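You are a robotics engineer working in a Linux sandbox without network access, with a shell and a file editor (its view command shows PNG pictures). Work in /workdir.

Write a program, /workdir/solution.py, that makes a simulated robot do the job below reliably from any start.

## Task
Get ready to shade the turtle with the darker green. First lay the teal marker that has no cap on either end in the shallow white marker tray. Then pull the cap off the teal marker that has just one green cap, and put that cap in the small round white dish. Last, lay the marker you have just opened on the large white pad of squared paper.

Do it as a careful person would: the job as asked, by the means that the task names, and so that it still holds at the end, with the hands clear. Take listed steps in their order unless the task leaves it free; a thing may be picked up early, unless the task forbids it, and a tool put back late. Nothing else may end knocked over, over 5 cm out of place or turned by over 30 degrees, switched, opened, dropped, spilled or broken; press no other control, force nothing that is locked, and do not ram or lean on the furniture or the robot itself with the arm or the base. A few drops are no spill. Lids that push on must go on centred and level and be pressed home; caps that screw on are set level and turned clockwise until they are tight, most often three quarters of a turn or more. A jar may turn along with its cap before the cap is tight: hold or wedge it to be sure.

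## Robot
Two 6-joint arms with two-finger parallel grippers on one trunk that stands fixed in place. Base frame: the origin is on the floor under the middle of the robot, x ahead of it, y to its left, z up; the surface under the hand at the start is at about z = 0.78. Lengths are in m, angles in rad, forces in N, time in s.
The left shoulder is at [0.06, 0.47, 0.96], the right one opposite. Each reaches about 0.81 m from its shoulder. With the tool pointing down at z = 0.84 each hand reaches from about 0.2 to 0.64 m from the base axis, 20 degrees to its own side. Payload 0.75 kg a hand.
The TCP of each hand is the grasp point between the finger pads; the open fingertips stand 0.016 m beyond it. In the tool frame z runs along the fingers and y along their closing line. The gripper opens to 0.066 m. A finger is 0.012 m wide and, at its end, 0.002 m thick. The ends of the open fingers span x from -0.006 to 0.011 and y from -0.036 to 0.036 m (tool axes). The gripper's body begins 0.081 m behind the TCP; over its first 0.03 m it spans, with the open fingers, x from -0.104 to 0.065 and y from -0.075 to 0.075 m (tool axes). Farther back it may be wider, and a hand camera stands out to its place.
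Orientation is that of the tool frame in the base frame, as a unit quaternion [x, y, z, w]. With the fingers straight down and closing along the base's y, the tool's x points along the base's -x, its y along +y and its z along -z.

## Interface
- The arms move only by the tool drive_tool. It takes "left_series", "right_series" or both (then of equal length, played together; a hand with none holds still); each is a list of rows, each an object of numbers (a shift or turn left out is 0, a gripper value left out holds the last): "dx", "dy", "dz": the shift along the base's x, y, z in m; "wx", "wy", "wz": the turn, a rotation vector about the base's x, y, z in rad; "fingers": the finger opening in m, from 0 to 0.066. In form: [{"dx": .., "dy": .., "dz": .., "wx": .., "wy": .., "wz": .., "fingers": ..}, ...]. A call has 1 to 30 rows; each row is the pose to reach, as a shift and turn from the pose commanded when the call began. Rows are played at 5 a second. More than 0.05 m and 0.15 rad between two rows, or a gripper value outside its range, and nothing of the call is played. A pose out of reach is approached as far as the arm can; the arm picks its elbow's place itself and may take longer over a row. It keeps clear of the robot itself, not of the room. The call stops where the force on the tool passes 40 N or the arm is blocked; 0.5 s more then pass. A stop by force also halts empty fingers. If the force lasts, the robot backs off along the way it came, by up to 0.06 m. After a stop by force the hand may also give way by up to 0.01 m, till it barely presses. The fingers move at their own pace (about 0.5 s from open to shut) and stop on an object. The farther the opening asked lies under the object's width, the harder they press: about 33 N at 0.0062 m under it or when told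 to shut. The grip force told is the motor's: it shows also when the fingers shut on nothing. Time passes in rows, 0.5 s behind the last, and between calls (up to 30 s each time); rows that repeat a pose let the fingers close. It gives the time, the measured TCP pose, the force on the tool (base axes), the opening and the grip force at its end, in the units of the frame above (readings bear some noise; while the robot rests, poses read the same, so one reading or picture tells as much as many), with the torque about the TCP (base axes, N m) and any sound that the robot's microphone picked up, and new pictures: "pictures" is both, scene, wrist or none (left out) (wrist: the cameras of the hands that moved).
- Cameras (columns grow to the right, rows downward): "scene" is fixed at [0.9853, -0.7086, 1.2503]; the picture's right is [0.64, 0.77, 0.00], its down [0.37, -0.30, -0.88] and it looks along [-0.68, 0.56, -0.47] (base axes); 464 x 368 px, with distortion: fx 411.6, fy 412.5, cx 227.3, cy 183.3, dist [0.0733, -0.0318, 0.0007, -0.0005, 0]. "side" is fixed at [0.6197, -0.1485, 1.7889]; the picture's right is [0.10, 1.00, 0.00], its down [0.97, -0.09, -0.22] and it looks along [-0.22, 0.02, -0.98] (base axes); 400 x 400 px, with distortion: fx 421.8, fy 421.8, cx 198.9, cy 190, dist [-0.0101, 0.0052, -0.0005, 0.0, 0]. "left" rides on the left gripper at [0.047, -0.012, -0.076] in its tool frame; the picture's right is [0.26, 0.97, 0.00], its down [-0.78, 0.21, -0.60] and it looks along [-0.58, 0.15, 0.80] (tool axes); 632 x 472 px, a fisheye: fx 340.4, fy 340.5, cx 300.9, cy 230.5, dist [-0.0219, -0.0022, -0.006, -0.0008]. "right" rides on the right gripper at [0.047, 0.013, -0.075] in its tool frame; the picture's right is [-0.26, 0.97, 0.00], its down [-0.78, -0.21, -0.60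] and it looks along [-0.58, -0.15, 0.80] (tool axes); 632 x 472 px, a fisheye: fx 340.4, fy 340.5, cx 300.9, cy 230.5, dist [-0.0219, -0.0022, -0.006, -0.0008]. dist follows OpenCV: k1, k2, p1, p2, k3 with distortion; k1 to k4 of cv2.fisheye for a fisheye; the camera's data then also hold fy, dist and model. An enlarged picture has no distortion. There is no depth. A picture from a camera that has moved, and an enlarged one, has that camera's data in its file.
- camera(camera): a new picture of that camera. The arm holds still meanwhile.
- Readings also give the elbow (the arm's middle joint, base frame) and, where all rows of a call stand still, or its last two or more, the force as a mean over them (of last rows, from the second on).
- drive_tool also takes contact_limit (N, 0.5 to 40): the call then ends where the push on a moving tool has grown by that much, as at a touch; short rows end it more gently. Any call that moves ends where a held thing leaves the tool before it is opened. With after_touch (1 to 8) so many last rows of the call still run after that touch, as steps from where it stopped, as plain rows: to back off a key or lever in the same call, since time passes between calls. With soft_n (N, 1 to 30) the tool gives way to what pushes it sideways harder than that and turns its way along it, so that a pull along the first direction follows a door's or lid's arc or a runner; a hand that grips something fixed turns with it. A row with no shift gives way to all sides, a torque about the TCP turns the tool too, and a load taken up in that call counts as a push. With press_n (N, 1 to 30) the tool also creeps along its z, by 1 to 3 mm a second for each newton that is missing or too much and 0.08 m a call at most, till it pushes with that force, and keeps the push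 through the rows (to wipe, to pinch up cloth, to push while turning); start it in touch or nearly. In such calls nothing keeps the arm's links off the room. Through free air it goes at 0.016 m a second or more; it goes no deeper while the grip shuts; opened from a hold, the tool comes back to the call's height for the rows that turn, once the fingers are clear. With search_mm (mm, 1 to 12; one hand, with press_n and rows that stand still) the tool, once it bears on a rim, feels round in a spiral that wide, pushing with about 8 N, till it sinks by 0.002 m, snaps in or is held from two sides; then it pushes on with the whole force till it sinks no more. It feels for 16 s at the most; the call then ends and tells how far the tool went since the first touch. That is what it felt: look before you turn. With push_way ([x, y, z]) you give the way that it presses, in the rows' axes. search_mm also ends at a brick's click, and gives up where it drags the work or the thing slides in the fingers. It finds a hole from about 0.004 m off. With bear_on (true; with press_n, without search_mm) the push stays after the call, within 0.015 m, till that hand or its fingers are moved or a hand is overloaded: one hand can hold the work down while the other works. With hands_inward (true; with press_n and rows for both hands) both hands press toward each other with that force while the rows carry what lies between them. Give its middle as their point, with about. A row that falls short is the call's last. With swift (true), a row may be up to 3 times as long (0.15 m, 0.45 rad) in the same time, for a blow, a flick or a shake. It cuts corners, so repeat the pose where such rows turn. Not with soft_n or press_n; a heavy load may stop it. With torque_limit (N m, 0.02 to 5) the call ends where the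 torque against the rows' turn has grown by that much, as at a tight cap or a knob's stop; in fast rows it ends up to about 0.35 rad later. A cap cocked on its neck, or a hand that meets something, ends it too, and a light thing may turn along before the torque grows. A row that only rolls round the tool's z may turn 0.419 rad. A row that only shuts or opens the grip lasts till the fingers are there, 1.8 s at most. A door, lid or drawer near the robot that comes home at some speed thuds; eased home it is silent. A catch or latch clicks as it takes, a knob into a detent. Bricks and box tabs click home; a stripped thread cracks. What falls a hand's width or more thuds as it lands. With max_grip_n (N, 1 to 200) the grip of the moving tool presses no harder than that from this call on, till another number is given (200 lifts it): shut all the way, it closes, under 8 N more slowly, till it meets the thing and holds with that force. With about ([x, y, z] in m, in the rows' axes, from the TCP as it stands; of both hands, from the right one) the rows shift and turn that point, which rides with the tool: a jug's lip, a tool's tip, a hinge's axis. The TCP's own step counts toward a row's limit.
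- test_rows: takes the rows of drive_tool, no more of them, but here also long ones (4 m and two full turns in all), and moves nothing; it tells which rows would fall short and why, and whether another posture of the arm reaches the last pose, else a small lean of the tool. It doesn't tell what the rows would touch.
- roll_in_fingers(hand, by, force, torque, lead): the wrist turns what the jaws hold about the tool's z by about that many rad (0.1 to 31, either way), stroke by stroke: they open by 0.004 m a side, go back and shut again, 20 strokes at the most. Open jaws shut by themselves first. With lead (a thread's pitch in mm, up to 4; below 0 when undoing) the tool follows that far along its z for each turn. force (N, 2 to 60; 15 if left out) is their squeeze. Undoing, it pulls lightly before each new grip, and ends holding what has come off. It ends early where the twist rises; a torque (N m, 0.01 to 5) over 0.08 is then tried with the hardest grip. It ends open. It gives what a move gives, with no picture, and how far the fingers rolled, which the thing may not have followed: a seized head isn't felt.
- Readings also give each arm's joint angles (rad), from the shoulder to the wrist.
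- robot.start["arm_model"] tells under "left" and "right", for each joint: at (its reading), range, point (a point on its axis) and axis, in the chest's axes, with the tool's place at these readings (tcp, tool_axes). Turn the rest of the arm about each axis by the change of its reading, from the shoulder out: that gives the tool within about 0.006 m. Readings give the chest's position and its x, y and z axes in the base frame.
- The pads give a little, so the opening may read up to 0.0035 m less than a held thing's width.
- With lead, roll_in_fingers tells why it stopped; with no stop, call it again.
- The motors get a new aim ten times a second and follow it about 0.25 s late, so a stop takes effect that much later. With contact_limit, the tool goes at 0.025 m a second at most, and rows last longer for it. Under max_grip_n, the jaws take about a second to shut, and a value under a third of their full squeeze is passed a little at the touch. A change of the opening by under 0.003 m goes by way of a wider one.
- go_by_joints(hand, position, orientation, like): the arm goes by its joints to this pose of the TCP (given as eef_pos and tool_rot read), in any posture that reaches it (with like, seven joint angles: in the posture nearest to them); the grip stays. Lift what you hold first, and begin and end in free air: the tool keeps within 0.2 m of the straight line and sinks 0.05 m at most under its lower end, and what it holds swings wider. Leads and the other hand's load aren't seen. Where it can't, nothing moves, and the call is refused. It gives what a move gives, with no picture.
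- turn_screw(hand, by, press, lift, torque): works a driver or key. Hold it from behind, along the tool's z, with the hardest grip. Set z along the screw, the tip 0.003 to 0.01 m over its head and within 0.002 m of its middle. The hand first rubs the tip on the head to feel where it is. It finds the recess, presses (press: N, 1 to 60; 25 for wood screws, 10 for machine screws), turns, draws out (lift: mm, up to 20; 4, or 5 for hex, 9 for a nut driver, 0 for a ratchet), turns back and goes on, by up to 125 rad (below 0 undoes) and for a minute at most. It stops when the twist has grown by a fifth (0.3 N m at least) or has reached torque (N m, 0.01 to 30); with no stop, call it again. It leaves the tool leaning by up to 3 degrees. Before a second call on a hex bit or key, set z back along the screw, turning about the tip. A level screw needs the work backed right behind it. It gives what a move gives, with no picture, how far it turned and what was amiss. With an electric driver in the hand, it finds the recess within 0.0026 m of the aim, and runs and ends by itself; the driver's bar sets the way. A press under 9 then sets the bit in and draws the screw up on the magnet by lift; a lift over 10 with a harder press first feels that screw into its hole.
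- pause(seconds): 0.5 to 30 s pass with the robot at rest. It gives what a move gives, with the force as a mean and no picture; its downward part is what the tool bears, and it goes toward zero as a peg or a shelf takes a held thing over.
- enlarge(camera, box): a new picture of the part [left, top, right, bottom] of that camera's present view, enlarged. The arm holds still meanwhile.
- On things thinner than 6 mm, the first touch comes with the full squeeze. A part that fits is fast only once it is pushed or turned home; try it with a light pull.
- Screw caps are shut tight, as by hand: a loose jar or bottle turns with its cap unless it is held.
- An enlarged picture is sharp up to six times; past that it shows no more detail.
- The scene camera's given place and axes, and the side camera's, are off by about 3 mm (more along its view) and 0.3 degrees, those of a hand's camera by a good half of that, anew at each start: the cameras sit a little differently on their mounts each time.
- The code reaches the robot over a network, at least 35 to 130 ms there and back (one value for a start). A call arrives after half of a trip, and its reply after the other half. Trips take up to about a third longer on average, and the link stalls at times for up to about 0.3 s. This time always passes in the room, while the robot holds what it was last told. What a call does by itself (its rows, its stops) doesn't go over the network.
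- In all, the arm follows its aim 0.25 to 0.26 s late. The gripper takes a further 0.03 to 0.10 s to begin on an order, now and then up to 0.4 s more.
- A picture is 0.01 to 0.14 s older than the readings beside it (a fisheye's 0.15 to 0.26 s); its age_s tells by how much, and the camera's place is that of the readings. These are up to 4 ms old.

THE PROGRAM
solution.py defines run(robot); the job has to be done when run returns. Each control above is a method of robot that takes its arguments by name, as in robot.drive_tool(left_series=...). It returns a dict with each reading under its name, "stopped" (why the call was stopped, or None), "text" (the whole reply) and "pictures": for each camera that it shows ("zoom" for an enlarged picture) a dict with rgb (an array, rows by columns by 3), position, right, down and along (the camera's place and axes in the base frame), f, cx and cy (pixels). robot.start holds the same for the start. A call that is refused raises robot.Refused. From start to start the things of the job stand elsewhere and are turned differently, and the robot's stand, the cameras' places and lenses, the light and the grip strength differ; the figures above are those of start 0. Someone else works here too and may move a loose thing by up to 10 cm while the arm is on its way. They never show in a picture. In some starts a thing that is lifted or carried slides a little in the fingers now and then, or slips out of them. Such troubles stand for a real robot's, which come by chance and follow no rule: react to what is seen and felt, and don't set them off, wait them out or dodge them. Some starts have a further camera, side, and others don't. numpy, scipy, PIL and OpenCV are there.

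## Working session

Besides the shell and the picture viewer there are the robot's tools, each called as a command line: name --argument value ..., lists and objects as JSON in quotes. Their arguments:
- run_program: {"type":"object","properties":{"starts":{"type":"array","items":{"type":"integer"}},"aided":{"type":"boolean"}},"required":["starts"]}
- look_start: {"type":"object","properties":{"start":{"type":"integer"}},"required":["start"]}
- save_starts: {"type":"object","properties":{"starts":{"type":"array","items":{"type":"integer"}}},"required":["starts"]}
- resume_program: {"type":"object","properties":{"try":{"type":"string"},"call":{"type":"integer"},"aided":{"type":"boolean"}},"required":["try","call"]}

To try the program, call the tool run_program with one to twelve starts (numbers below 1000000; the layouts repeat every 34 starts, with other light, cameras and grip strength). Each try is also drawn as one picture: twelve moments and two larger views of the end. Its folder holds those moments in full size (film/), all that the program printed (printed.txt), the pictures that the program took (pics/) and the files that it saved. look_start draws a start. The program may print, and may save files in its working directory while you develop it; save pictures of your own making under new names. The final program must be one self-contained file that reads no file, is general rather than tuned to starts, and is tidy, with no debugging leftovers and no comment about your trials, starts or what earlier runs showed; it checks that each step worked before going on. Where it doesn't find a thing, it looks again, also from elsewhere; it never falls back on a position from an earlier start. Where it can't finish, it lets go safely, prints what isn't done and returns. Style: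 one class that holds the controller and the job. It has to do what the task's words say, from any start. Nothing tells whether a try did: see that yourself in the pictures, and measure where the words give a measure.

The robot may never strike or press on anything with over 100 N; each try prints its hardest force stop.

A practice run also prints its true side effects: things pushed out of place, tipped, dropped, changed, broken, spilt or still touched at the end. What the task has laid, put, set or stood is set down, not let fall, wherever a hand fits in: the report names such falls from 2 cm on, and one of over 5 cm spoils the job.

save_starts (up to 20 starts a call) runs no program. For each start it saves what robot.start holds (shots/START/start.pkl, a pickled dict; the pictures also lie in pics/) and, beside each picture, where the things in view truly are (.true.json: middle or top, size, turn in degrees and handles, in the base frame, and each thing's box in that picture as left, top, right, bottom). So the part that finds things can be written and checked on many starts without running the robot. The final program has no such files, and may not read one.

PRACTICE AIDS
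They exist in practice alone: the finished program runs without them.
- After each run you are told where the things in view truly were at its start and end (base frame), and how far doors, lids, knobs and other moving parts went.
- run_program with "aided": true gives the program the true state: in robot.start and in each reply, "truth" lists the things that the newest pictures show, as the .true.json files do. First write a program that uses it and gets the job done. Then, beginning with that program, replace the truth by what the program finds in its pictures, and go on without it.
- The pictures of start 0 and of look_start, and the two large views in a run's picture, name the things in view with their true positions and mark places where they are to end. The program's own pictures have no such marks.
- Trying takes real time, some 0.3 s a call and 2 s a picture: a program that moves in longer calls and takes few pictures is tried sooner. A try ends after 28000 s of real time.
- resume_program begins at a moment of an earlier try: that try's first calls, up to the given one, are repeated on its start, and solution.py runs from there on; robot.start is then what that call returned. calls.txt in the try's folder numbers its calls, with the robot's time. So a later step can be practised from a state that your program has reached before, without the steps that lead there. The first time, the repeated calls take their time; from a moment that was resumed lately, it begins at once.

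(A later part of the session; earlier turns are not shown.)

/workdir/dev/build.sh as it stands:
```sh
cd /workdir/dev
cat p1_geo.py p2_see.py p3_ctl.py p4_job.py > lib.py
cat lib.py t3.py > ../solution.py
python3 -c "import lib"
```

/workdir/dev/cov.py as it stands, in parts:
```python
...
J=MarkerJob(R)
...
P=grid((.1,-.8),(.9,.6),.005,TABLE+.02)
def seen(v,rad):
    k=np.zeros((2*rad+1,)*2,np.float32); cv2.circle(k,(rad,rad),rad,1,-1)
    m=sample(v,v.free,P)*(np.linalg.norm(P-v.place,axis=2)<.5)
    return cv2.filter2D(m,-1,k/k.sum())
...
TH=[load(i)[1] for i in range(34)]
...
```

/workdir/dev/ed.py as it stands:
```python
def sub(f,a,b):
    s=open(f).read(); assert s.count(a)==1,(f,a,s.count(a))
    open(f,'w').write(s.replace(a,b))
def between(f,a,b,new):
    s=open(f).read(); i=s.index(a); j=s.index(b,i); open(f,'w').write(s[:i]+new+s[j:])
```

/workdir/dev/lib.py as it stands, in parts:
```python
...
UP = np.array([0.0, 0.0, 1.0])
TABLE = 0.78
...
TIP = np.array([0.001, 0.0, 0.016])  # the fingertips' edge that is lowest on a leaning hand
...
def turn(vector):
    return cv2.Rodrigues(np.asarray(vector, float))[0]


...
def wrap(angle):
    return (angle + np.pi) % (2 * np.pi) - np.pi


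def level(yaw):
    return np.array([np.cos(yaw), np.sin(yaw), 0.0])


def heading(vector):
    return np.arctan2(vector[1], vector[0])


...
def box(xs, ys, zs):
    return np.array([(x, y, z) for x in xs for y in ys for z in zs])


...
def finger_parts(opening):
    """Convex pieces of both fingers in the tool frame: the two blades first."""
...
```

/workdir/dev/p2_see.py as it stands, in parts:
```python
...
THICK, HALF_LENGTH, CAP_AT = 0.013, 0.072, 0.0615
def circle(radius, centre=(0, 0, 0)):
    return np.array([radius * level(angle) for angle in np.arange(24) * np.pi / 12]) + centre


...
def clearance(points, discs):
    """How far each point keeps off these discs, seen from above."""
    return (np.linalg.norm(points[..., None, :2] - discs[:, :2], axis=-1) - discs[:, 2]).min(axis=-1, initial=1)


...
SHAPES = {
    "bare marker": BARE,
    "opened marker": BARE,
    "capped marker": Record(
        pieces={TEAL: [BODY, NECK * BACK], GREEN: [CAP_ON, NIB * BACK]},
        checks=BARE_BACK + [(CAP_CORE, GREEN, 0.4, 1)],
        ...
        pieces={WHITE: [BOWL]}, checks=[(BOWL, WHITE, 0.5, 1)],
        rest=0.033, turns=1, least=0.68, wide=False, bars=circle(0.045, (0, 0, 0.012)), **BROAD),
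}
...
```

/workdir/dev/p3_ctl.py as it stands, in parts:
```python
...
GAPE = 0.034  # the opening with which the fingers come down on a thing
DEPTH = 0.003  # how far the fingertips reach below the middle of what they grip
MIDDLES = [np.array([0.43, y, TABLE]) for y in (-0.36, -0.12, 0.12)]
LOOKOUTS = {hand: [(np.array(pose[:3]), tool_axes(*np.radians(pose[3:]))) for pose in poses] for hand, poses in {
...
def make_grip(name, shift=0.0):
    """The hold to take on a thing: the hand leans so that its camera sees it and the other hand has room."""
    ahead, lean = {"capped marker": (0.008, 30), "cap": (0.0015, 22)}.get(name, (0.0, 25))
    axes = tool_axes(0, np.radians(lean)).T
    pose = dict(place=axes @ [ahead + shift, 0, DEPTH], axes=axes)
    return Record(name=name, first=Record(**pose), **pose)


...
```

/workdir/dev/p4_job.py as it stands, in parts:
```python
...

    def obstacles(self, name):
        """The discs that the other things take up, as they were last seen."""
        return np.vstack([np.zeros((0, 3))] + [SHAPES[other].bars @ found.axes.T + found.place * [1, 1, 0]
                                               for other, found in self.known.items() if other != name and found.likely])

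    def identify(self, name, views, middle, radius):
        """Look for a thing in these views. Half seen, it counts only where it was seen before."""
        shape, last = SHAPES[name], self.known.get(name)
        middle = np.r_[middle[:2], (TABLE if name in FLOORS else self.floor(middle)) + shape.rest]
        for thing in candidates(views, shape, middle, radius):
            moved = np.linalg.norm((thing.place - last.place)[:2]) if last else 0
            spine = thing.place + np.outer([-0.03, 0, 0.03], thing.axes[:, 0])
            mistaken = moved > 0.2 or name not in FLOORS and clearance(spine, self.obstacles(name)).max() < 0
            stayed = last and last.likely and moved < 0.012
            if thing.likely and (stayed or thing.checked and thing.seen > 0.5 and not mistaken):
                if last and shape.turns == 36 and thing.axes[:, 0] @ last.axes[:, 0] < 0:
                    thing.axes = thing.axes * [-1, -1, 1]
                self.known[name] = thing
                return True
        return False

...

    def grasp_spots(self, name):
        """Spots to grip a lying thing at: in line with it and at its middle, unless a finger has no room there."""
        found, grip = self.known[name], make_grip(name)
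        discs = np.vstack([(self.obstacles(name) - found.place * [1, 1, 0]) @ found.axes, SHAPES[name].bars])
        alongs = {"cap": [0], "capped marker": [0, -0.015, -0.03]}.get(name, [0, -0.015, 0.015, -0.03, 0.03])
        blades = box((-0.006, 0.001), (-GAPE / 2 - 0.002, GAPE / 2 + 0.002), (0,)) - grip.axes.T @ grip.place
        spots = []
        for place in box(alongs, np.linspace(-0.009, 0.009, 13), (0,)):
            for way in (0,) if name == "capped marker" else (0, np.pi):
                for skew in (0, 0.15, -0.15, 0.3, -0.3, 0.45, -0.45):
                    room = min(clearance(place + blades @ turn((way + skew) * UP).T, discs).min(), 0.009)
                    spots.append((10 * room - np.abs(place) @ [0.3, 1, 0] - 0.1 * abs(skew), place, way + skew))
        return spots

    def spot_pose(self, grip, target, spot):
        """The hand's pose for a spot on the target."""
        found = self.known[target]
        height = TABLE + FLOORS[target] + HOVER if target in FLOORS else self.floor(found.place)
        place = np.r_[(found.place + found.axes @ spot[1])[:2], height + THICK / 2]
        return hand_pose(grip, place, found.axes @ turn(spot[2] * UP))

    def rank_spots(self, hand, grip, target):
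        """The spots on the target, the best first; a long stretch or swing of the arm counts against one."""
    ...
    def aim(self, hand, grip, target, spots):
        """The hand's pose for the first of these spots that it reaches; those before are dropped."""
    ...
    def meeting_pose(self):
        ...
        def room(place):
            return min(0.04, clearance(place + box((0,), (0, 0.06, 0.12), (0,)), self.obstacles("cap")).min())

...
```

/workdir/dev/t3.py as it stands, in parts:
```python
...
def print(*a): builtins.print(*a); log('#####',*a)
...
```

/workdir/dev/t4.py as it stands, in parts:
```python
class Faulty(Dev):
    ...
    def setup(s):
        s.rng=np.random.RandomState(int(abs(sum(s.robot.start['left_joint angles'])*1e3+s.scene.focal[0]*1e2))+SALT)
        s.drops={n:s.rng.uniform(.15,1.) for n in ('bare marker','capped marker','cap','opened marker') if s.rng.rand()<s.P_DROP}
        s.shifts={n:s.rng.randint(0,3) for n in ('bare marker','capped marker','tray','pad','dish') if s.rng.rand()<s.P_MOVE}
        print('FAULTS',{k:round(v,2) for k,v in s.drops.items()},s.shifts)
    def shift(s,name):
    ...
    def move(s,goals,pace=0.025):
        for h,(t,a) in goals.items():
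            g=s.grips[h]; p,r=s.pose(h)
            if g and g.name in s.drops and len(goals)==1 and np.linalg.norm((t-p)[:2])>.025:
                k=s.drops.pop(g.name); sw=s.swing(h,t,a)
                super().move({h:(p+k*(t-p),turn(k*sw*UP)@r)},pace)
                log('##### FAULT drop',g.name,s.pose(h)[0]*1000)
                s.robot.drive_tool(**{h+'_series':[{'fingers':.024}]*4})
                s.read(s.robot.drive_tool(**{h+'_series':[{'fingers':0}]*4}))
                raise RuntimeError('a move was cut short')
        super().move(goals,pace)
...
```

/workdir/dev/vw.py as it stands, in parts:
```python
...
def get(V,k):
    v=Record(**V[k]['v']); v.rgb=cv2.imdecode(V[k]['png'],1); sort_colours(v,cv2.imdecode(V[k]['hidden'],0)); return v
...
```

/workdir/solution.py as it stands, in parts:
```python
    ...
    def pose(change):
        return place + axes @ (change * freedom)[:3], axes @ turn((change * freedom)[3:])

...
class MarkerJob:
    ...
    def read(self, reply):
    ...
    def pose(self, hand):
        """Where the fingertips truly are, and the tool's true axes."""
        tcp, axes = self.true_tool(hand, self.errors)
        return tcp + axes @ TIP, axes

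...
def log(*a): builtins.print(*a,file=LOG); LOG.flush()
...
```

View /workdir/runs/013_start28/film.png

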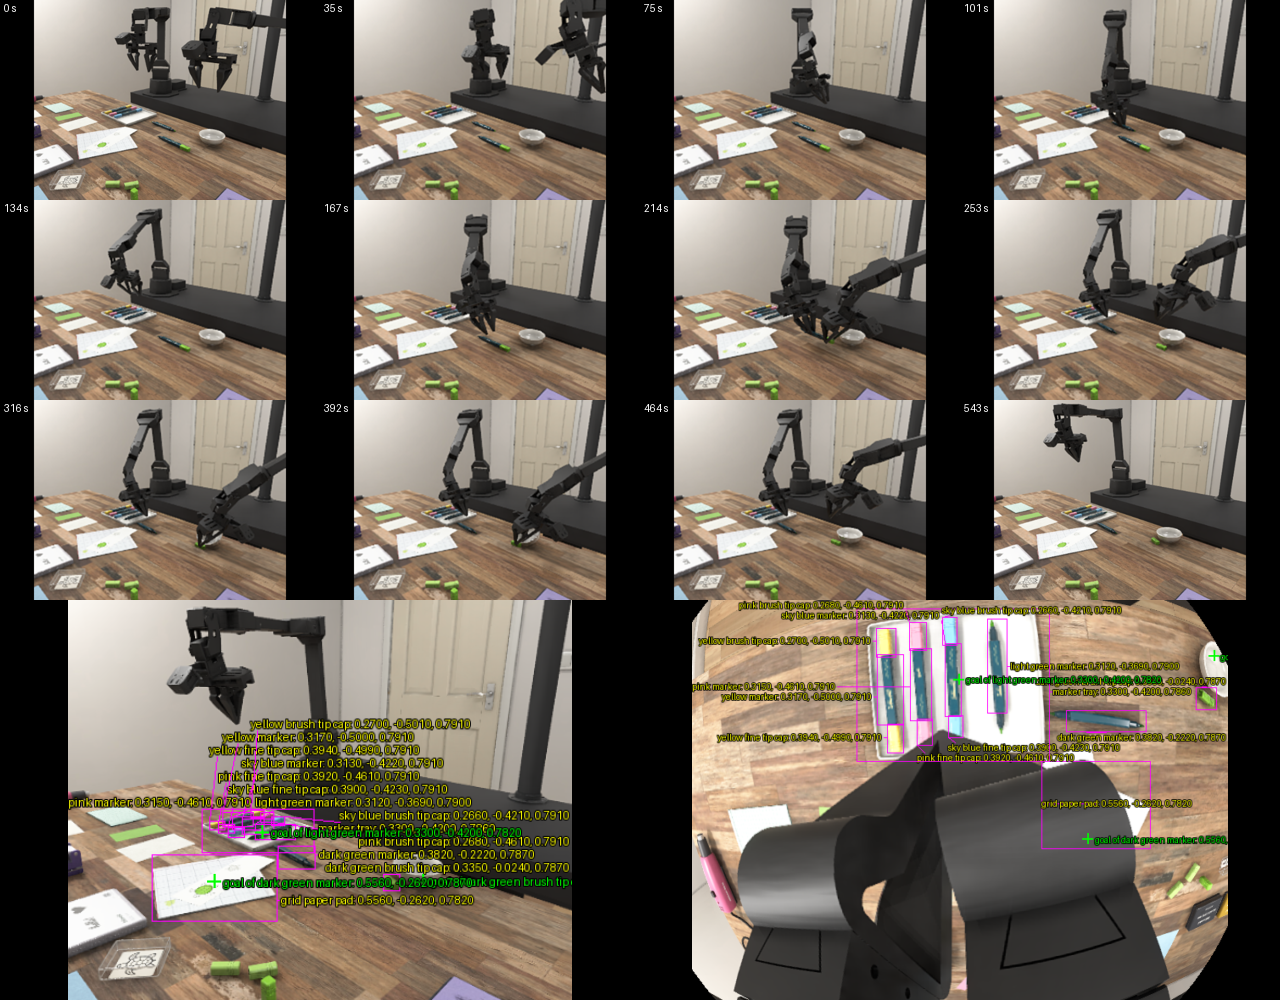

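View /workdir/runs/013_start31/film.png

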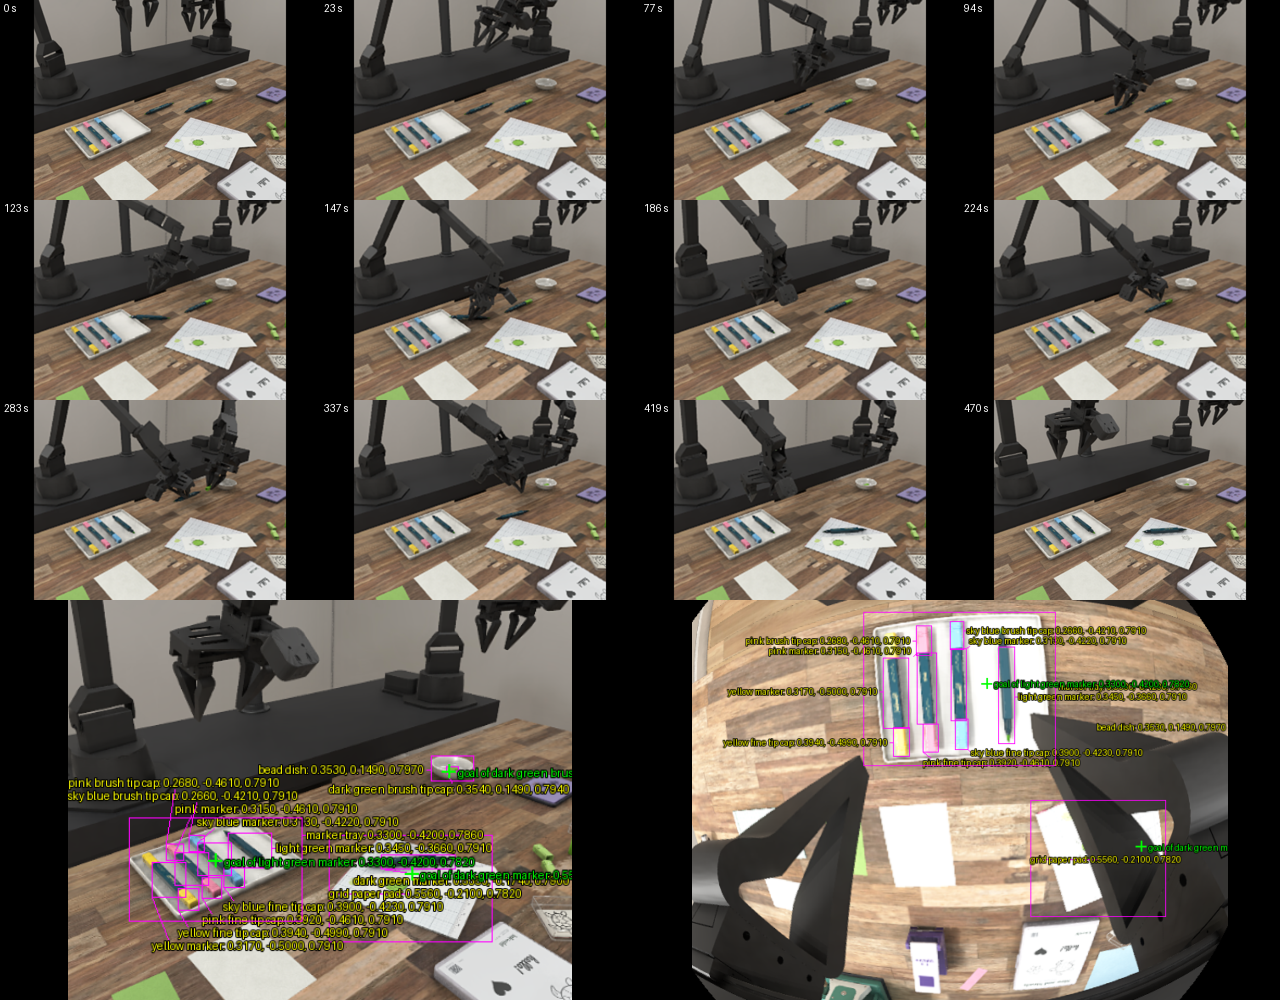

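```bash
cd /workdir/dev && python3 - <<'E'
from ed import *
sub('p2_see.py','bars=circle(0.045, (0, 0, 0.012))','bars=np.array([[0, 0, 0.045]])')
sub('p4_job.py','''    def obstacles(self, name):
        """The discs that the other things take up, as they were last seen."""
        return np.vstack([np.zeros((0, 3))] + [SHAPES[other].bars @ found.axes.T + found.place * [1, 1, 0]
                                               for other, found in self.known.items() if other != name and found.likely])
''','''    def obstacles(self, name):
        """The discs that each of the other things takes up, as it was last seen."""
        return {other: SHAPES[other].bars @ found.axes.T + found.place * [1, 1, 0]
                for other, found in self.known.items() if other != name and found.likely}

    def room(self, name, points):
        """How far each point keeps off the other things."""
        return clearance(points, np.vstack([np.zeros((0, 3)), *self.obstacles(name).values()]))
''')
sub('p4_job.py','clearance(spine, self.obstacles(name)).max() < 0','self.room(name, spine).max() < 0')
sub('p4_job.py','''clearance(place + box((0,), (0, 0.06, 0.12), (0,)), self.obstacles("cap")).min())''','''self.room("cap", place + box((0,), (0, 0.06, 0.12), (0,))).min())''')
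between('p4_job.py','    def grasp_spots','    def spot_pose','''    def grasp_spots(self, name):
        """Spots to grip a lying thing at: in line with it and at its middle, unless a finger has no room there."""
        found, grip = self.known[name], make_grip(name)
        bars = {other: (discs - found.place * [1, 1, 0]) @ found.axes for other, discs in self.obstacles(name).items()}
        bars[name] = SHAPES[name].bars
        blades = (np.array(finger_parts(GAPE)[:2]) - TIP - grip.place) @ grip.axes
        tips, roots = blades[:, :4].reshape(-1, 3), blades[:, 4:].reshape(-1, 3)
        places, spots = box(GRIP_SHIFTS[name], np.linspace(-0.009, 0.009, 13), (0,)), []
        for way in (0,) if name == "capped marker" else (0, np.pi):
            for skew in np.linspace(-0.6, 0.6, 9):
                room = 0.009
                for other, discs in bars.items():
                    share = (SHAPES[other].rest - tips[:, 2:] - THICK / 2) / (roots - tips)[:, 2:]
                    outline = np.vstack([tips, tips + share * (roots - tips)]) @ turn((way + skew) * UP).T
                    room = np.minimum(room, clearance(places[:, None] + outline, discs).min(axis=1))
                merits = 10 * room - np.abs(places) @ [0.3, 1, 0] - 0.1 * abs(skew)
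                spots += [(merit, place, way + skew) for merit, place in zip(merits, places)]
        return spots

''')
sub('p3_ctl.py','''MIDDLES =''','''GRIP_SHIFTS = {"bare marker": (0, -0.015, 0.015, -0.03, 0.03), "opened marker": (0, -0.015, 0.015, -0.03, 0.03),
               "capped marker": (0, -0.015, -0.03), "cap": (0, -0.009, 0.009)}  # along a thing, from its middle
MIDDLES =''')
E
sh build.sh; cat > u5.py <<'E'
from cov import *
import time
rng=np.random.RandomState(1)
def true_room(name,tip,axes):
    # rim clearance of the real blades below the rim's height
    d=J.known['dish'].place; tcp=tip-axes@TIP; best=1
    for b in finger_parts(GAPE)[:2]:
        w=rng.dirichlet(np.ones(8)*.15,4000)@b; P=tcp+w@axes.T; P=P[P[:,2]<TABLE+.034]
        best=min(best,np.hypot(*(P-d)[:,:2].T).min()-.0445)
    return best
out=[]; t0=time.time()
for i in range(34):
    T=TH[i].get('bead dish')
    if not T: continue
    d=np.r_[T['centre'][:2],TABLE+.033]
    for k in range(3):
        a=heading(np.array([.38,.03,0])-d)+rng.uniform(-.5,.5); r=rng.uniform(.048,.08); y=np.pi/2+rng.uniform(-.5,.5)
        p=np.r_[(d+r*level(a))[:2],TABLE+THICK/2]
        J.known={'dish':Record(place=d,axes=np.eye(3),likely=True),'cap':Record(place=p,axes=turn(y*UP),likely=True)}; g=make_grip('cap')
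        S=J.rank_spots('left',g,'cap')
        try: tip,ax=J.aim('left',g,'cap',S)
        except RuntimeError: print('unreachable',p); continue
        out.append((r*1000,np.degrees(wrap(2*(y-a))/2),true_room('cap',tip,ax)*1000,S[0][1][0]*1000,S[0][1][1]*1000,np.degrees(wrap(2*S[0][2])/2)))
out=np.array(out); print(time.time()-t0); print(out[out[:,2].argsort()][::3])
J.known={'cap':Record(place=np.array([.38,.03,.7865]),axes=turn(np.pi/2*UP),likely=True)}; print(J.rank_spots('left',g,'cap')[0])
for n in ('bare marker','capped marker'):
    J.known={n:Record(place=np.array([.38,-.1,.7865]),axes=turn(np.pi/2*UP),likely=True)}; print(J.rank_spots('right',make_grip(n),n)[0])
E
python3 u5.py
```

```text
68.0932297706604
[[ 48.5 -78.3 -17.9   0.   -9.    0. ]
 [ 56.6 -72.2  -5.7  -9.   -9.  -17.2]
 [ 53.6   8.5  -3.8  -9.   -7.5   0. ]
 [ 51.9 -56.5  -2.   -9.   -6.    0. ]
 [ 58.   10.2   0.4  -9.    0.   -8.6]
 [ 63.1 -50.9   2.8   9.    1.5  34.4]
 [ 64.9 -80.2   3.4  -9.   -7.5   0. ]
 [ 67.1 -12.9   4.9  -9.   -4.5  25.8]
 [ 73.1 -30.6   5.3  -9.    0.    8.6]
 [ 80.  -87.    6.9   0.   -1.5   0. ]
 [ 54.3   9.1   7.5   0.    0.   -8.6]
 [ 71.7  73.6   7.8   9.   -3.    0. ]
 [ 56.1 -40.8   8.1  -9.   -1.5   8.6]
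 [ 48.7 -36.    8.4  -9.   -1.5  25.8]
 [ 49.1  35.6   8.9  -9.    1.5 -25.8]
 [ 56.3 -30.1   9.1  -9.   -1.5   0. ]
 [ 55.8 -27.    9.5  -9.    0.    0. ]
 [ 69.5  67.4   9.8   9.   -1.5  -8.6]
 [ 67.9  32.5  10.3   0.    0.    0. ]
 [ 62.   14.6  10.5   0.    0.    0. ]
 [ 65.9  48.4  11.1   9.    0.    0. ]
 [ 73.5 -11.8  11.7  -9.    0.    0. ]
 [ 60.4   0.3  13.3   0.    0.    0. ]
 [ 73.2   1.2  14.2  -9.    0.    0. ]
 [ 62.2   0.3  15.1   0.    0.    0. ]
 [ 66.2 -37.9  15.5  -9.    0.    0. ]
 [ 66.6  25.2  17.    0.    0.  -17.2]
 [ 77.6  40.1  18.    0.    1.5   0. ]
 [ 71.  -14.7  19.2   0.    0.    0. ]
 [ 71.6 -12.   20.6   0.    0.    0. ]
 [ 79.5 -31.   22.    0.    0.    0. ]]
(np.float64(0.09), array([0., 0., 0.]), np.float64(3.141592653589793))
(np.float64(0.09), array([0., 0., 0.]), np.float64(0.0))
(np.float64(0.09), array([0., 0., 0.]), np.float64(0.0))
```

```bash
cd /workdir/dev && grep -h "TRUTH-MOVED" ../runs/01[12]_*/log.txt | python3 -c "
import sys,re,numpy as np
for l in sys.stdin:
    a,b=[np.array(eval(x)) for x in re.findall(r'\[.*?\]',l)]
    if np.linalg.norm((a-b)[:2])>.008: print(l.strip())
" | head; python3 - <<'E'
from ed import *
sub('t4.py','''        print('FAULTS',{k:round(v,2) for k,v in s.drops.items()},s.shifts)''','''        s.pull=s.rng.choice(['','left','right','after']); s.lift=s.rng.choice(['','','bare marker','capped marker'])
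        print('FAULTS',{k:round(v,2) for k,v in s.drops.items()},s.shifts,'pull',s.pull,'lift',s.lift)''')
sub('t4.py','''        for h,(t,a) in goals.items():
            g=s.grips[h]; p,r=s.pose(h)
''','''        if s.pull and pace==.004:
            h=s.pull; s.pull=''; log('##### FAULT pull',h)
            if h=='after':
                super().move(goals,pace); h='left'
                s.robot.drive_tool(**{h+'_series':[{'fingers':.024}]*4})
            else:
                s.robot.drive_tool(**{h+'_series':[{'fingers':.024}]*4})
                if h=='left': super().move(goals,pace)
                else: super().move({'right':(s.pose('right')[0]+.03*UP,s.pose('right')[1])},.01)
            s.read(s.robot.drive_tool(**{h+'_series':[{'fingers':0}]*4}))
            raise RuntimeError('a move was cut short')
        for h,(t,a) in goals.items():
            g=s.grips[h]; p,r=s.pose(h)
            if g and g.name==s.lift and t[2]>p[2]+.02:
                s.lift=''; super().move(goals,pace); log('##### FAULT lift',g.name)
                s.robot.drive_tool(**{h+'_series':[{'fingers':.024}]*4})
                s.read(s.robot.drive_tool(**{h+'_series':[{'fingers':0}]*4}))
                raise RuntimeError('a move was cut short')
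''')
E
sh build.sh; cat t4.py >> ../solution.py; cd .. && python3 -c "import solution" && rm -f log.txt
```

```text
(no output)
```

run_program --starts '[28,30,32,33,22,34]' --aided true

```text
start 28: the program ran to its end; ended at 581 s after 262 calls; force stops 0; side effects: none; picture: runs/014_start28/film.png
truly, at the start (base frame, m): light green marker middle [0.32, -0.185, 0.786], turned 0.0 degrees; marker tray top [0.33, -0.42, 0.782], turned 90.0 degrees; dark green marker middle [0.4, -0.065, 0.787], turned 0.0 degrees; dark green brush tip cap middle [0.4, -0.018, 0.787], turned 0.0 degrees; bead dish top [0.291, 0.014, 0.787], turned -125.0 degrees; grid paper pad middle [0.556, -0.262, 0.782], turned -22.0 degrees; bead dish middle [0.291, 0.014, 0.797], turned -125.0 degrees; sky blue marker middle [0.313, -0.422, 0.791], turned 89.0 degrees; sky blue fine tip cap middle [0.39, -0.423, 0.791], turned -91.0 degrees; marker tray middle [0.33, -0.42, 0.786], turned 90.0 degrees; sky blue brush tip cap middle [0.266, -0.421, 0.791], turned 89.0 degrees; pink marker middle [0.315, -0.461, 0.791], turned 90.0 degrees; pink fine tip cap middle [0.392, -0.461, 0.791], turned -90.0 degrees; pink brush tip cap middle [0.268, -0.461, 0.791], turned 90.0 degrees; turtle card strip middle [0.523, -0.255, 0.784]; yellow marker middle [0.317, -0.5, 0.791], turned 91.0 degrees
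truly, at the end (base frame, m): light green marker middle [0.344, -0.367, 0.79], turned -92.0 degrees; marker tray top [0.33, -0.42, 0.782], turned 90.0 degrees; dark green marker middle [0.565, -0.302, 0.79], turned -85.0 degrees; dark green brush tip cap middle [0.285, 0.014, 0.794], turned 128.0 degrees; bead dish top [0.291, 0.014, 0.787], turned -125.0 degrees; grid paper pad middle [0.556, -0.262, 0.782], turned -22.0 degrees; sky blue fine tip cap middle [0.39, -0.423, 0.791], turned -91.0 degrees; pink fine tip cap middle [0.392, -0.461, 0.791], turned -90.0 degrees; sky blue marker middle [0.313, -0.422, 0.791], turned 89.0 degrees; pink marker middle [0.315, -0.461, 0.791], turned 90.0 degrees; marker tray middle [0.33, -0.42, 0.786], turned 90.0 degrees; yellow fine tip cap middle [0.394, -0.499, 0.791], turned -89.0 degrees; yellow marker middle [0.317, -0.5, 0.791], turned 91.0 degrees; sky blue brush tip cap middle [0.266, -0.421, 0.791], turned 89.0 degrees; pink brush tip cap middle [0.268, -0.461, 0.791], turned 90.0 degrees; yellow brush tip cap middle [0.27, -0.501, 0.791], turned 91.0 degrees
truly, parts that move: spray button slides from 0 (shut) to 6 (open) mm: -0 at the start, -0 to -0 on the way, -0 at the end; turtle stamp case lid turns from 0 (shut) to 178 (open) degrees: -0 at the start, -0 to -0 on the way, -0 at the end; square punch ram slides from 0 (shut) to 8 (open) mm: -0 at the start, -0 to -0 on the way, -0 at the end
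FAULTS {'capped marker': 0.81, 'cap': 0.35, 'opened marker': 0.82} {'bare marker': 0, 'pad': 2, 'dish': 1} pull after lift 
The capped marker has slipped out of the right hand.
Setback: a move was cut short.
The cap has slipped out of the left hand.
Setback: a move was cut short.
The cap has slipped out of the left hand.
Setback: a move was cut short.
The opened marker has slipped out of the right hand.
Setback: a move was cut short.
The job is done.

start 30: the program ran to its end; ended at 601 s after 300 calls; force stops 0; side effects: none; picture: runs/014_start30/film.png
truly, at the start (base frame, m): light green marker middle [0.32, -0.185, 0.786], turned 0.0 degrees; marker tray top [0.33, -0.42, 0.782], turned 90.0 degrees; dark green marker middle [0.4, -0.065, 0.787], turned 0.0 degrees; dark green brush tip cap middle [0.4, -0.018, 0.787], turned 0.0 degrees; bead dish top [0.286, 0.005, 0.787], turned -107.0 degrees; grid paper pad middle [0.552, -0.321, 0.782], turned 164.0 degrees; bead dish middle [0.286, 0.005, 0.797], turned -107.0 degrees; sky blue fine tip cap middle [0.39, -0.423, 0.791], turned -91.0 degrees; pink fine tip cap middle [0.392, -0.461, 0.791], turned -90.0 degrees; sky blue marker middle [0.313, -0.422, 0.791], turned 89.0 degrees; pink marker middle [0.315, -0.461, 0.791], turned 90.0 degrees; yellow fine tip cap middle [0.394, -0.499, 0.791], turned -89.0 degrees; marker tray middle [0.33, -0.42, 0.786], turned 90.0 degrees; yellow marker middle [0.317, -0.5, 0.791], turned 91.0 degrees; sky blue brush tip cap middle [0.266, -0.421, 0.791], turned 89.0 degrees; pink brush tip cap middle [0.268, -0.461, 0.791], turned 90.0 degrees
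truly, at the end (base frame, m): light green marker middle [0.343, -0.369, 0.79], turned -90.0 degrees; marker tray top [0.33, -0.42, 0.782], turned 90.0 degrees; dark green marker middle [0.516, -0.284, 0.79], turned -40.0 degrees; dark green brush tip cap middle [0.288, 0.001, 0.794], turned -169.0 degrees; bead dish top [0.286, 0.005, 0.787], turned -107.0 degrees; grid paper pad middle [0.552, -0.321, 0.782], turned 164.0 degrees; spray button middle [0.53, 0.375, 0.892], slid to -0.0 (shut 0.0, open 0.006); sky blue fine tip cap middle [0.39, -0.423, 0.791], turned -91.0 degrees; pink fine tip cap middle [0.392, -0.461, 0.791], turned -90.0 degrees; sky blue marker middle [0.313, -0.422, 0.791], turned 89.0 degrees; pink marker middle [0.315, -0.461, 0.791], turned 90.0 degrees; yellow fine tip cap middle [0.394, -0.499, 0.791], turned -89.0 degrees; marker tray middle [0.33, -0.42, 0.786], turned 90.0 degrees; yellow marker middle [0.317, -0.5, 0.791], turned 91.0 degrees; sky blue brush tip cap middle [0.266, -0.421, 0.791], turned 89.0 degrees; pink brush tip cap middle [0.268, -0.461, 0.791], turned 90.0 degrees
truly, parts that move: spray button slides from 0 (shut) to 6 (open) mm: -0 at the start, -0 to -0 on the way, -0 at the end
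FAULTS {'bare marker': 0.19, 'cap': 0.49} {'capped marker': 2, 'tray': 1, 'dish': 2} pull left lift 
The bare marker has slipped out of the right hand.
Setback: a move was cut short.
The cap has slipped out of the left hand.
Setback: a move was cut short.
The cap has slipped out of the left hand.
Setback: a move was cut short.
The job is done.

start 32: the program ran to its end; ended at 740 s after 359 calls; force stops 0; side effects: none; picture: runs/014_start32/film.png
truly, at the start (base frame, m): light green marker middle [0.37, -0.135, 0.786], turned 0.0 degrees; marker tray top [0.38, -0.37, 0.782], turned 90.0 degrees; dark green marker middle [0.45, -0.015, 0.787], turned 0.0 degrees; dark green brush tip cap middle [0.45, 0.032, 0.787], turned 0.0 degrees; bead dish top [0.305, 0.19, 0.787], turned 39.0 degrees; grid paper pad middle [0.612, -0.227, 0.782], turned -167.0 degrees; bead dish middle [0.305, 0.19, 0.797], turned 39.0 degrees; sky blue brush tip cap middle [0.316, -0.371, 0.791], turned 89.0 degrees; sky blue marker middle [0.363, -0.372, 0.791], turned 89.0 degrees; marker tray middle [0.38, -0.37, 0.786], turned 90.0 degrees; pink brush tip cap middle [0.318, -0.411, 0.791], turned 90.0 degrees; stamp scrubber middle [0.575, 0.29, 0.786], turned -88.0 degrees; pink marker middle [0.365, -0.411, 0.791], turned 90.0 degrees; light green fine tip cap middle [0.692, 0.053, 0.787], turned 61.0 degrees; sky blue fine tip cap middle [0.44, -0.373, 0.791], turned -91.0 degrees; yellow brush tip cap middle [0.32, -0.451, 0.791], turned 91.0 degrees
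truly, at the end (base frame, m): light green marker middle [0.393, -0.319, 0.79], turned -90.0 degrees; marker tray top [0.38, -0.371, 0.782], turned 90.0 degrees; dark green marker middle [0.596, -0.191, 0.79], turned -40.0 degrees; dark green brush tip cap middle [0.306, 0.192, 0.794], turned 0.0 degrees; bead dish top [0.305, 0.19, 0.787], turned 39.0 degrees; grid paper pad middle [0.612, -0.227, 0.782], turned -167.0 degrees; pink marker middle [0.365, -0.412, 0.791], turned 90.0 degrees; sky blue marker middle [0.363, -0.373, 0.791], turned 89.0 degrees; yellow marker middle [0.367, -0.452, 0.791], turned 91.0 degrees; pink fine tip cap middle [0.442, -0.412, 0.791], turned -90.0 degrees; sky blue fine tip cap middle [0.439, -0.374, 0.791], turned -91.0 degrees; bead dish middle [0.305, 0.19, 0.797], turned 39.0 degrees; yellow fine tip cap middle [0.444, -0.45, 0.791], turned -89.0 degrees; pink brush tip cap middle [0.318, -0.413, 0.791], turned 90.0 degrees; marker tray middle [0.38, -0.371, 0.786], turned 90.0 degrees; sky blue brush tip cap middle [0.316, -0.372, 0.791], turned 89.0 degrees
truly, parts that move: spray button slides from 0 (shut) to 6 (open) mm: -0 at the start, -0 to -0 on the way, -0 at the end; turtle stamp case lid turns from 0 (shut) to 178 (open) degrees: -0 at the start, -0 to -0 on the way, -0 at the end
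FAULTS {'bare marker': 0.32, 'capped marker': 0.92, 'cap': 0.25, 'opened marker': 0.43} {'bare marker': 2} pull right lift bare marker
The bare marker has slipped out of the right hand.
Setback: a move was cut short.
The bare marker has slipped out of the right hand.
Setback: a move was cut short.
The capped marker has slipped out of the right hand.
Setback: a move was cut short.
The opened marker has slipped out of the right hand.
Setback: a move was cut short.
The cap has slipped out of the left hand.
Setback: a move was cut short.
The opened marker has slipped out of the right hand.
Setback: a move was cut short.
The job is done.

start 33: the program ran to its end; ended at 992 s after 291 calls; force stops 0; side effects: none; picture: runs/014_start33/film.png
truly, at the start (base frame, m): light green marker middle [0.32, -0.085, 0.786], turned 0.0 degrees; marker tray top [0.33, -0.32, 0.782], turned 90.0 degrees; dark green marker middle [0.4, 0.035, 0.787], turned 0.0 degrees; dark green brush tip cap middle [0.4, 0.082, 0.787], turned 0.0 degrees; bead dish top [0.466, 0.202, 0.787], turned 4.0 degrees; grid paper pad middle [0.561, -0.121, 0.782], turned -19.0 degrees; bead dish middle [0.466, 0.202, 0.797], turned 4.0 degrees; sky blue marker middle [0.313, -0.322, 0.791], turned 89.0 degrees; sky blue brush tip cap middle [0.266, -0.321, 0.791], turned 89.0 degrees; marker tray middle [0.33, -0.32, 0.786], turned 90.0 degrees; sky blue fine tip cap middle [0.39, -0.323, 0.791], turned -91.0 degrees; pink marker middle [0.315, -0.361, 0.791], turned 90.0 degrees; pink brush tip cap middle [0.268, -0.361, 0.791], turned 90.0 degrees; pink fine tip cap middle [0.392, -0.361, 0.791], turned -90.0 degrees; turtle card strip middle [0.528, -0.116, 0.784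]; yellow marker middle [0.317, -0.4, 0.791], turned 91.0 degrees
truly, at the end (base frame, m): light green marker middle [0.342, -0.269, 0.791], turned 39.0 degrees; marker tray top [0.33, -0.32, 0.782], turned 90.0 degrees; dark green marker middle [0.4, 0.035, 0.787], turned 0.0 degrees; dark green brush tip cap middle [0.4, 0.082, 0.787], turned 0.0 degrees; bead dish top [0.466, 0.202, 0.787], turned 4.0 degrees; grid paper pad middle [0.561, -0.121, 0.782], turned -19.0 degrees; yellow fine tip cap middle [0.394, -0.399, 0.791], turned -89.0 degrees; pink fine tip cap middle [0.392, -0.361, 0.791], turned -90.0 degrees; yellow marker middle [0.317, -0.4, 0.791], turned 91.0 degrees; pink marker middle [0.315, -0.361, 0.791], turned 90.0 degrees; sky blue fine tip cap middle [0.39, -0.323, 0.791], turned -91.0 degrees; sky blue marker middle [0.313, -0.322, 0.791], turned 89.0 degrees; yellow brush tip cap middle [0.27, -0.401, 0.791], turned 91.0 degrees; marker tray middle [0.33, -0.32, 0.786], turned 90.0 degrees; pink brush tip cap middle [0.268, -0.361, 0.791], turned 90.0 degrees; bead dish middle [0.466, 0.202, 0.797], turned 4.0 degrees
truly, parts that move: spray button slides from 0 (shut) to 6 (open) mm: -0 at the start, -0 to -0 on the way, -0 at the end
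FAULTS {'bare marker': 0.62, 'capped marker': 0.38, 'cap': 0.53} {'bare marker': 0, 'capped marker': 1, 'tray': 1, 'pad': 0} pull  lift 
The bare marker has slipped out of the right hand.
Setback: a move was cut short.
Setback: the capped marker is not to be seen.
Setback: the capped marker is not to be seen.
Setback: the capped marker is not to be seen.
Setback: the capped marker is not to be seen.
Setback: the capped marker is not to be seen.
Setback: the capped marker is not to be seen.
Setback: the capped marker is not to be seen.
Giving up: too many setbacks.
Not done: pull the cap off the other marker; put the cap in the dish; lay the opened marker on the pad.

start 22: the program ran to its end; ended at 548 s after 259 calls; force stops 0; side effects: light green marker was let fall 3 cm into its place; picture: runs/014_start22/film.png
truly, at the start (base frame, m): light green marker middle [0.32, -0.185, 0.786], turned 0.0 degrees; marker tray top [0.33, -0.42, 0.782], turned 90.0 degrees; dark green marker middle [0.4, -0.065, 0.787], turned 0.0 degrees; dark green brush tip cap middle [0.4, -0.018, 0.787], turned 0.0 degrees; bead dish top [0.33, 0.114, 0.787], turned 134.0 degrees; grid paper pad middle [0.565, -0.3, 0.782], turned 169.0 degrees; sky blue marker middle [0.313, -0.422, 0.791], turned 89.0 degrees; sky blue brush tip cap middle [0.266, -0.421, 0.791], turned 89.0 degrees; marker tray middle [0.33, -0.42, 0.786], turned 90.0 degrees; sky blue fine tip cap middle [0.39, -0.423, 0.791], turned -91.0 degrees; pink marker middle [0.315, -0.461, 0.791], turned 90.0 degrees; pink brush tip cap middle [0.268, -0.461, 0.791], turned 90.0 degrees; bead dish middle [0.33, 0.114, 0.797], turned 134.0 degrees; pink fine tip cap middle [0.392,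 -0.461, 0.791], turned -90.0 degrees; yellow marker middle [0.317, -0.5, 0.791], turned 91.0 degrees; yellow brush tip cap middle [0.27, -0.501, 0.791], turned 91.0 degrees
truly, at the end (base frame, m): light green marker middle [0.34, -0.365, 0.79], turned -109.0 degrees; marker tray top [0.33, -0.42, 0.782], turned 90.0 degrees; dark green marker middle [0.529, -0.268, 0.79], turned -35.0 degrees; dark green brush tip cap middle [0.33, 0.113, 0.794], turned -21.0 degrees; bead dish top [0.33, 0.114, 0.787], turned 134.0 degrees; grid paper pad middle [0.565, -0.3, 0.782], turned 169.0 degrees; sky blue fine tip cap middle [0.39, -0.423, 0.791], turned -91.0 degrees; pink fine tip cap middle [0.392, -0.461, 0.791], turned -90.0 degrees; sky blue marker middle [0.313, -0.422, 0.791], turned 89.0 degrees; pink marker middle [0.315, -0.461, 0.791], turned 90.0 degrees; marker tray middle [0.33, -0.42, 0.786], turned 90.0 degrees; spray button middle [0.53, 0.375, 0.892], slid to -0.0 (shut 0.0, open 0.006); yellow fine tip cap middle [0.394, -0.499, 0.791], turned -89.0 degrees; yellow marker middle [0.317, -0.5, 0.791], turned 91.0 degrees; sky blue brush tip cap middle [0.266, -0.421, 0.791], turned 89.0 degrees; pink brush tip cap middle [0.268, -0.461, 0.791], turned 90.0 degrees
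truly, parts that move: spray button slides from 0 (shut) to 6 (open) mm: -0 at the start, -0 to -0 on the way, -0 at the end; turtle stamp case lid turns from 0 (shut) to 178 (open) degrees: -0 at the start, -0 to -0 on the way, -0 at the end
FAULTS {'bare marker': 0.97, 'capped marker': 0.98, 'cap': 0.16} {'bare marker': 1, 'pad': 1, 'dish': 2} pull  lift 
The bare marker has slipped out of the right hand.
Setback: a move was cut short.
The cap has slipped out of the left hand.
Setback: a move was cut short.
Setback: the cap is not to be seen.
Setback: the cap is not to be seen.
The job is done.

start 34: the program ran to its end; ended at 684 s after 309 calls; force stops 0; side effects: none; picture: runs/014_start34/film.png
truly, at the start (base frame, m): light green marker middle [0.37, -0.135, 0.786], turned 0.0 degrees; marker tray top [0.38, -0.37, 0.782], turned 90.0 degrees; dark green marker middle [0.45, -0.015, 0.787], turned 0.0 degrees; dark green brush tip cap middle [0.45, 0.032, 0.787], turned 0.0 degrees; bead dish top [0.317, 0.202, 0.787], turned -169.0 degrees; grid paper pad middle [0.644, -0.244, 0.782], turned 1.0 degrees; bead dish middle [0.317, 0.202, 0.797], turned -169.0 degrees; sky blue marker middle [0.363, -0.372, 0.791], turned 89.0 degrees; sky blue fine tip cap middle [0.44, -0.373, 0.791], turned -91.0 degrees; marker tray middle [0.38, -0.37, 0.786], turned 90.0 degrees; sky blue brush tip cap middle [0.316, -0.371, 0.791], turned 89.0 degrees; pink marker middle [0.365, -0.411, 0.791], turned 90.0 degrees; pink fine tip cap middle [0.442, -0.411, 0.791], turned -90.0 degrees; pink brush tip cap middle [0.318, -0.411, 0.791], turned 90.0 degrees; yellow marker middle [0.367, -0.45, 0.791], turned 91.0 degrees; yellow fine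 tip cap middle [0.444, -0.449, 0.791], turned -89.0 degrees
truly, at the end (base frame, m): light green marker middle [0.398, -0.313, 0.79], turned -88.0 degrees; marker tray top [0.38, -0.37, 0.782], turned 90.0 degrees; dark green marker middle [0.464, -0.021, 0.786], turned 177.0 degrees; dark green brush tip cap middle [0.319, 0.2, 0.794], turned 175.0 degrees; bead dish top [0.317, 0.202, 0.787], turned -169.0 degrees; grid paper pad middle [0.644, -0.244, 0.782], turned 1.0 degrees; pink marker middle [0.365, -0.411, 0.791], turned 90.0 degrees; sky blue marker middle [0.363, -0.372, 0.791], turned 89.0 degrees; yellow marker middle [0.367, -0.45, 0.791], turned 91.0 degrees; bead dish middle [0.317, 0.202, 0.797], turned -169.0 degrees; pink fine tip cap middle [0.442, -0.411, 0.791], turned -90.0 degrees; sky blue fine tip cap middle [0.44, -0.373, 0.791], turned -91.0 degrees; yellow fine tip cap middle [0.444, -0.449, 0.791], turned -89.0 degrees; pink brush tip cap middle [0.318, -0.411, 0.791], turned 90.0 degrees; marker tray middle [0.38, -0.37, 0.786], turned 90.0 degrees; yellow brush tip cap middle [0.32, -0.451, 0.791], turned 91.0 degrees
truly, parts that move: spray button slides from 0 (shut) to 6 (open) mm: -0 at the start, -0 to -0 on the way, -0 at the end
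FAULTS {'bare marker': 0.98, 'capped marker': 0.38} {'capped marker': 0, 'pad': 2} pull  lift 
The bare marker has slipped out of the right hand.
Setback: a move was cut short.
The capped marker has slipped out of the right hand.
Setback: a move was cut short.
Setback: the cap is not to be seen.
Setback: the cap is not to be seen.
Setback: the cap is not to be seen.
Setback: the cap is not to be seen.
Setback: the cap is not to be seen.
Setback: the cap is not to be seen.
Giving up: too many setbacks.
Not done: put the cap in the dish; lay the opened marker on the pad.
```

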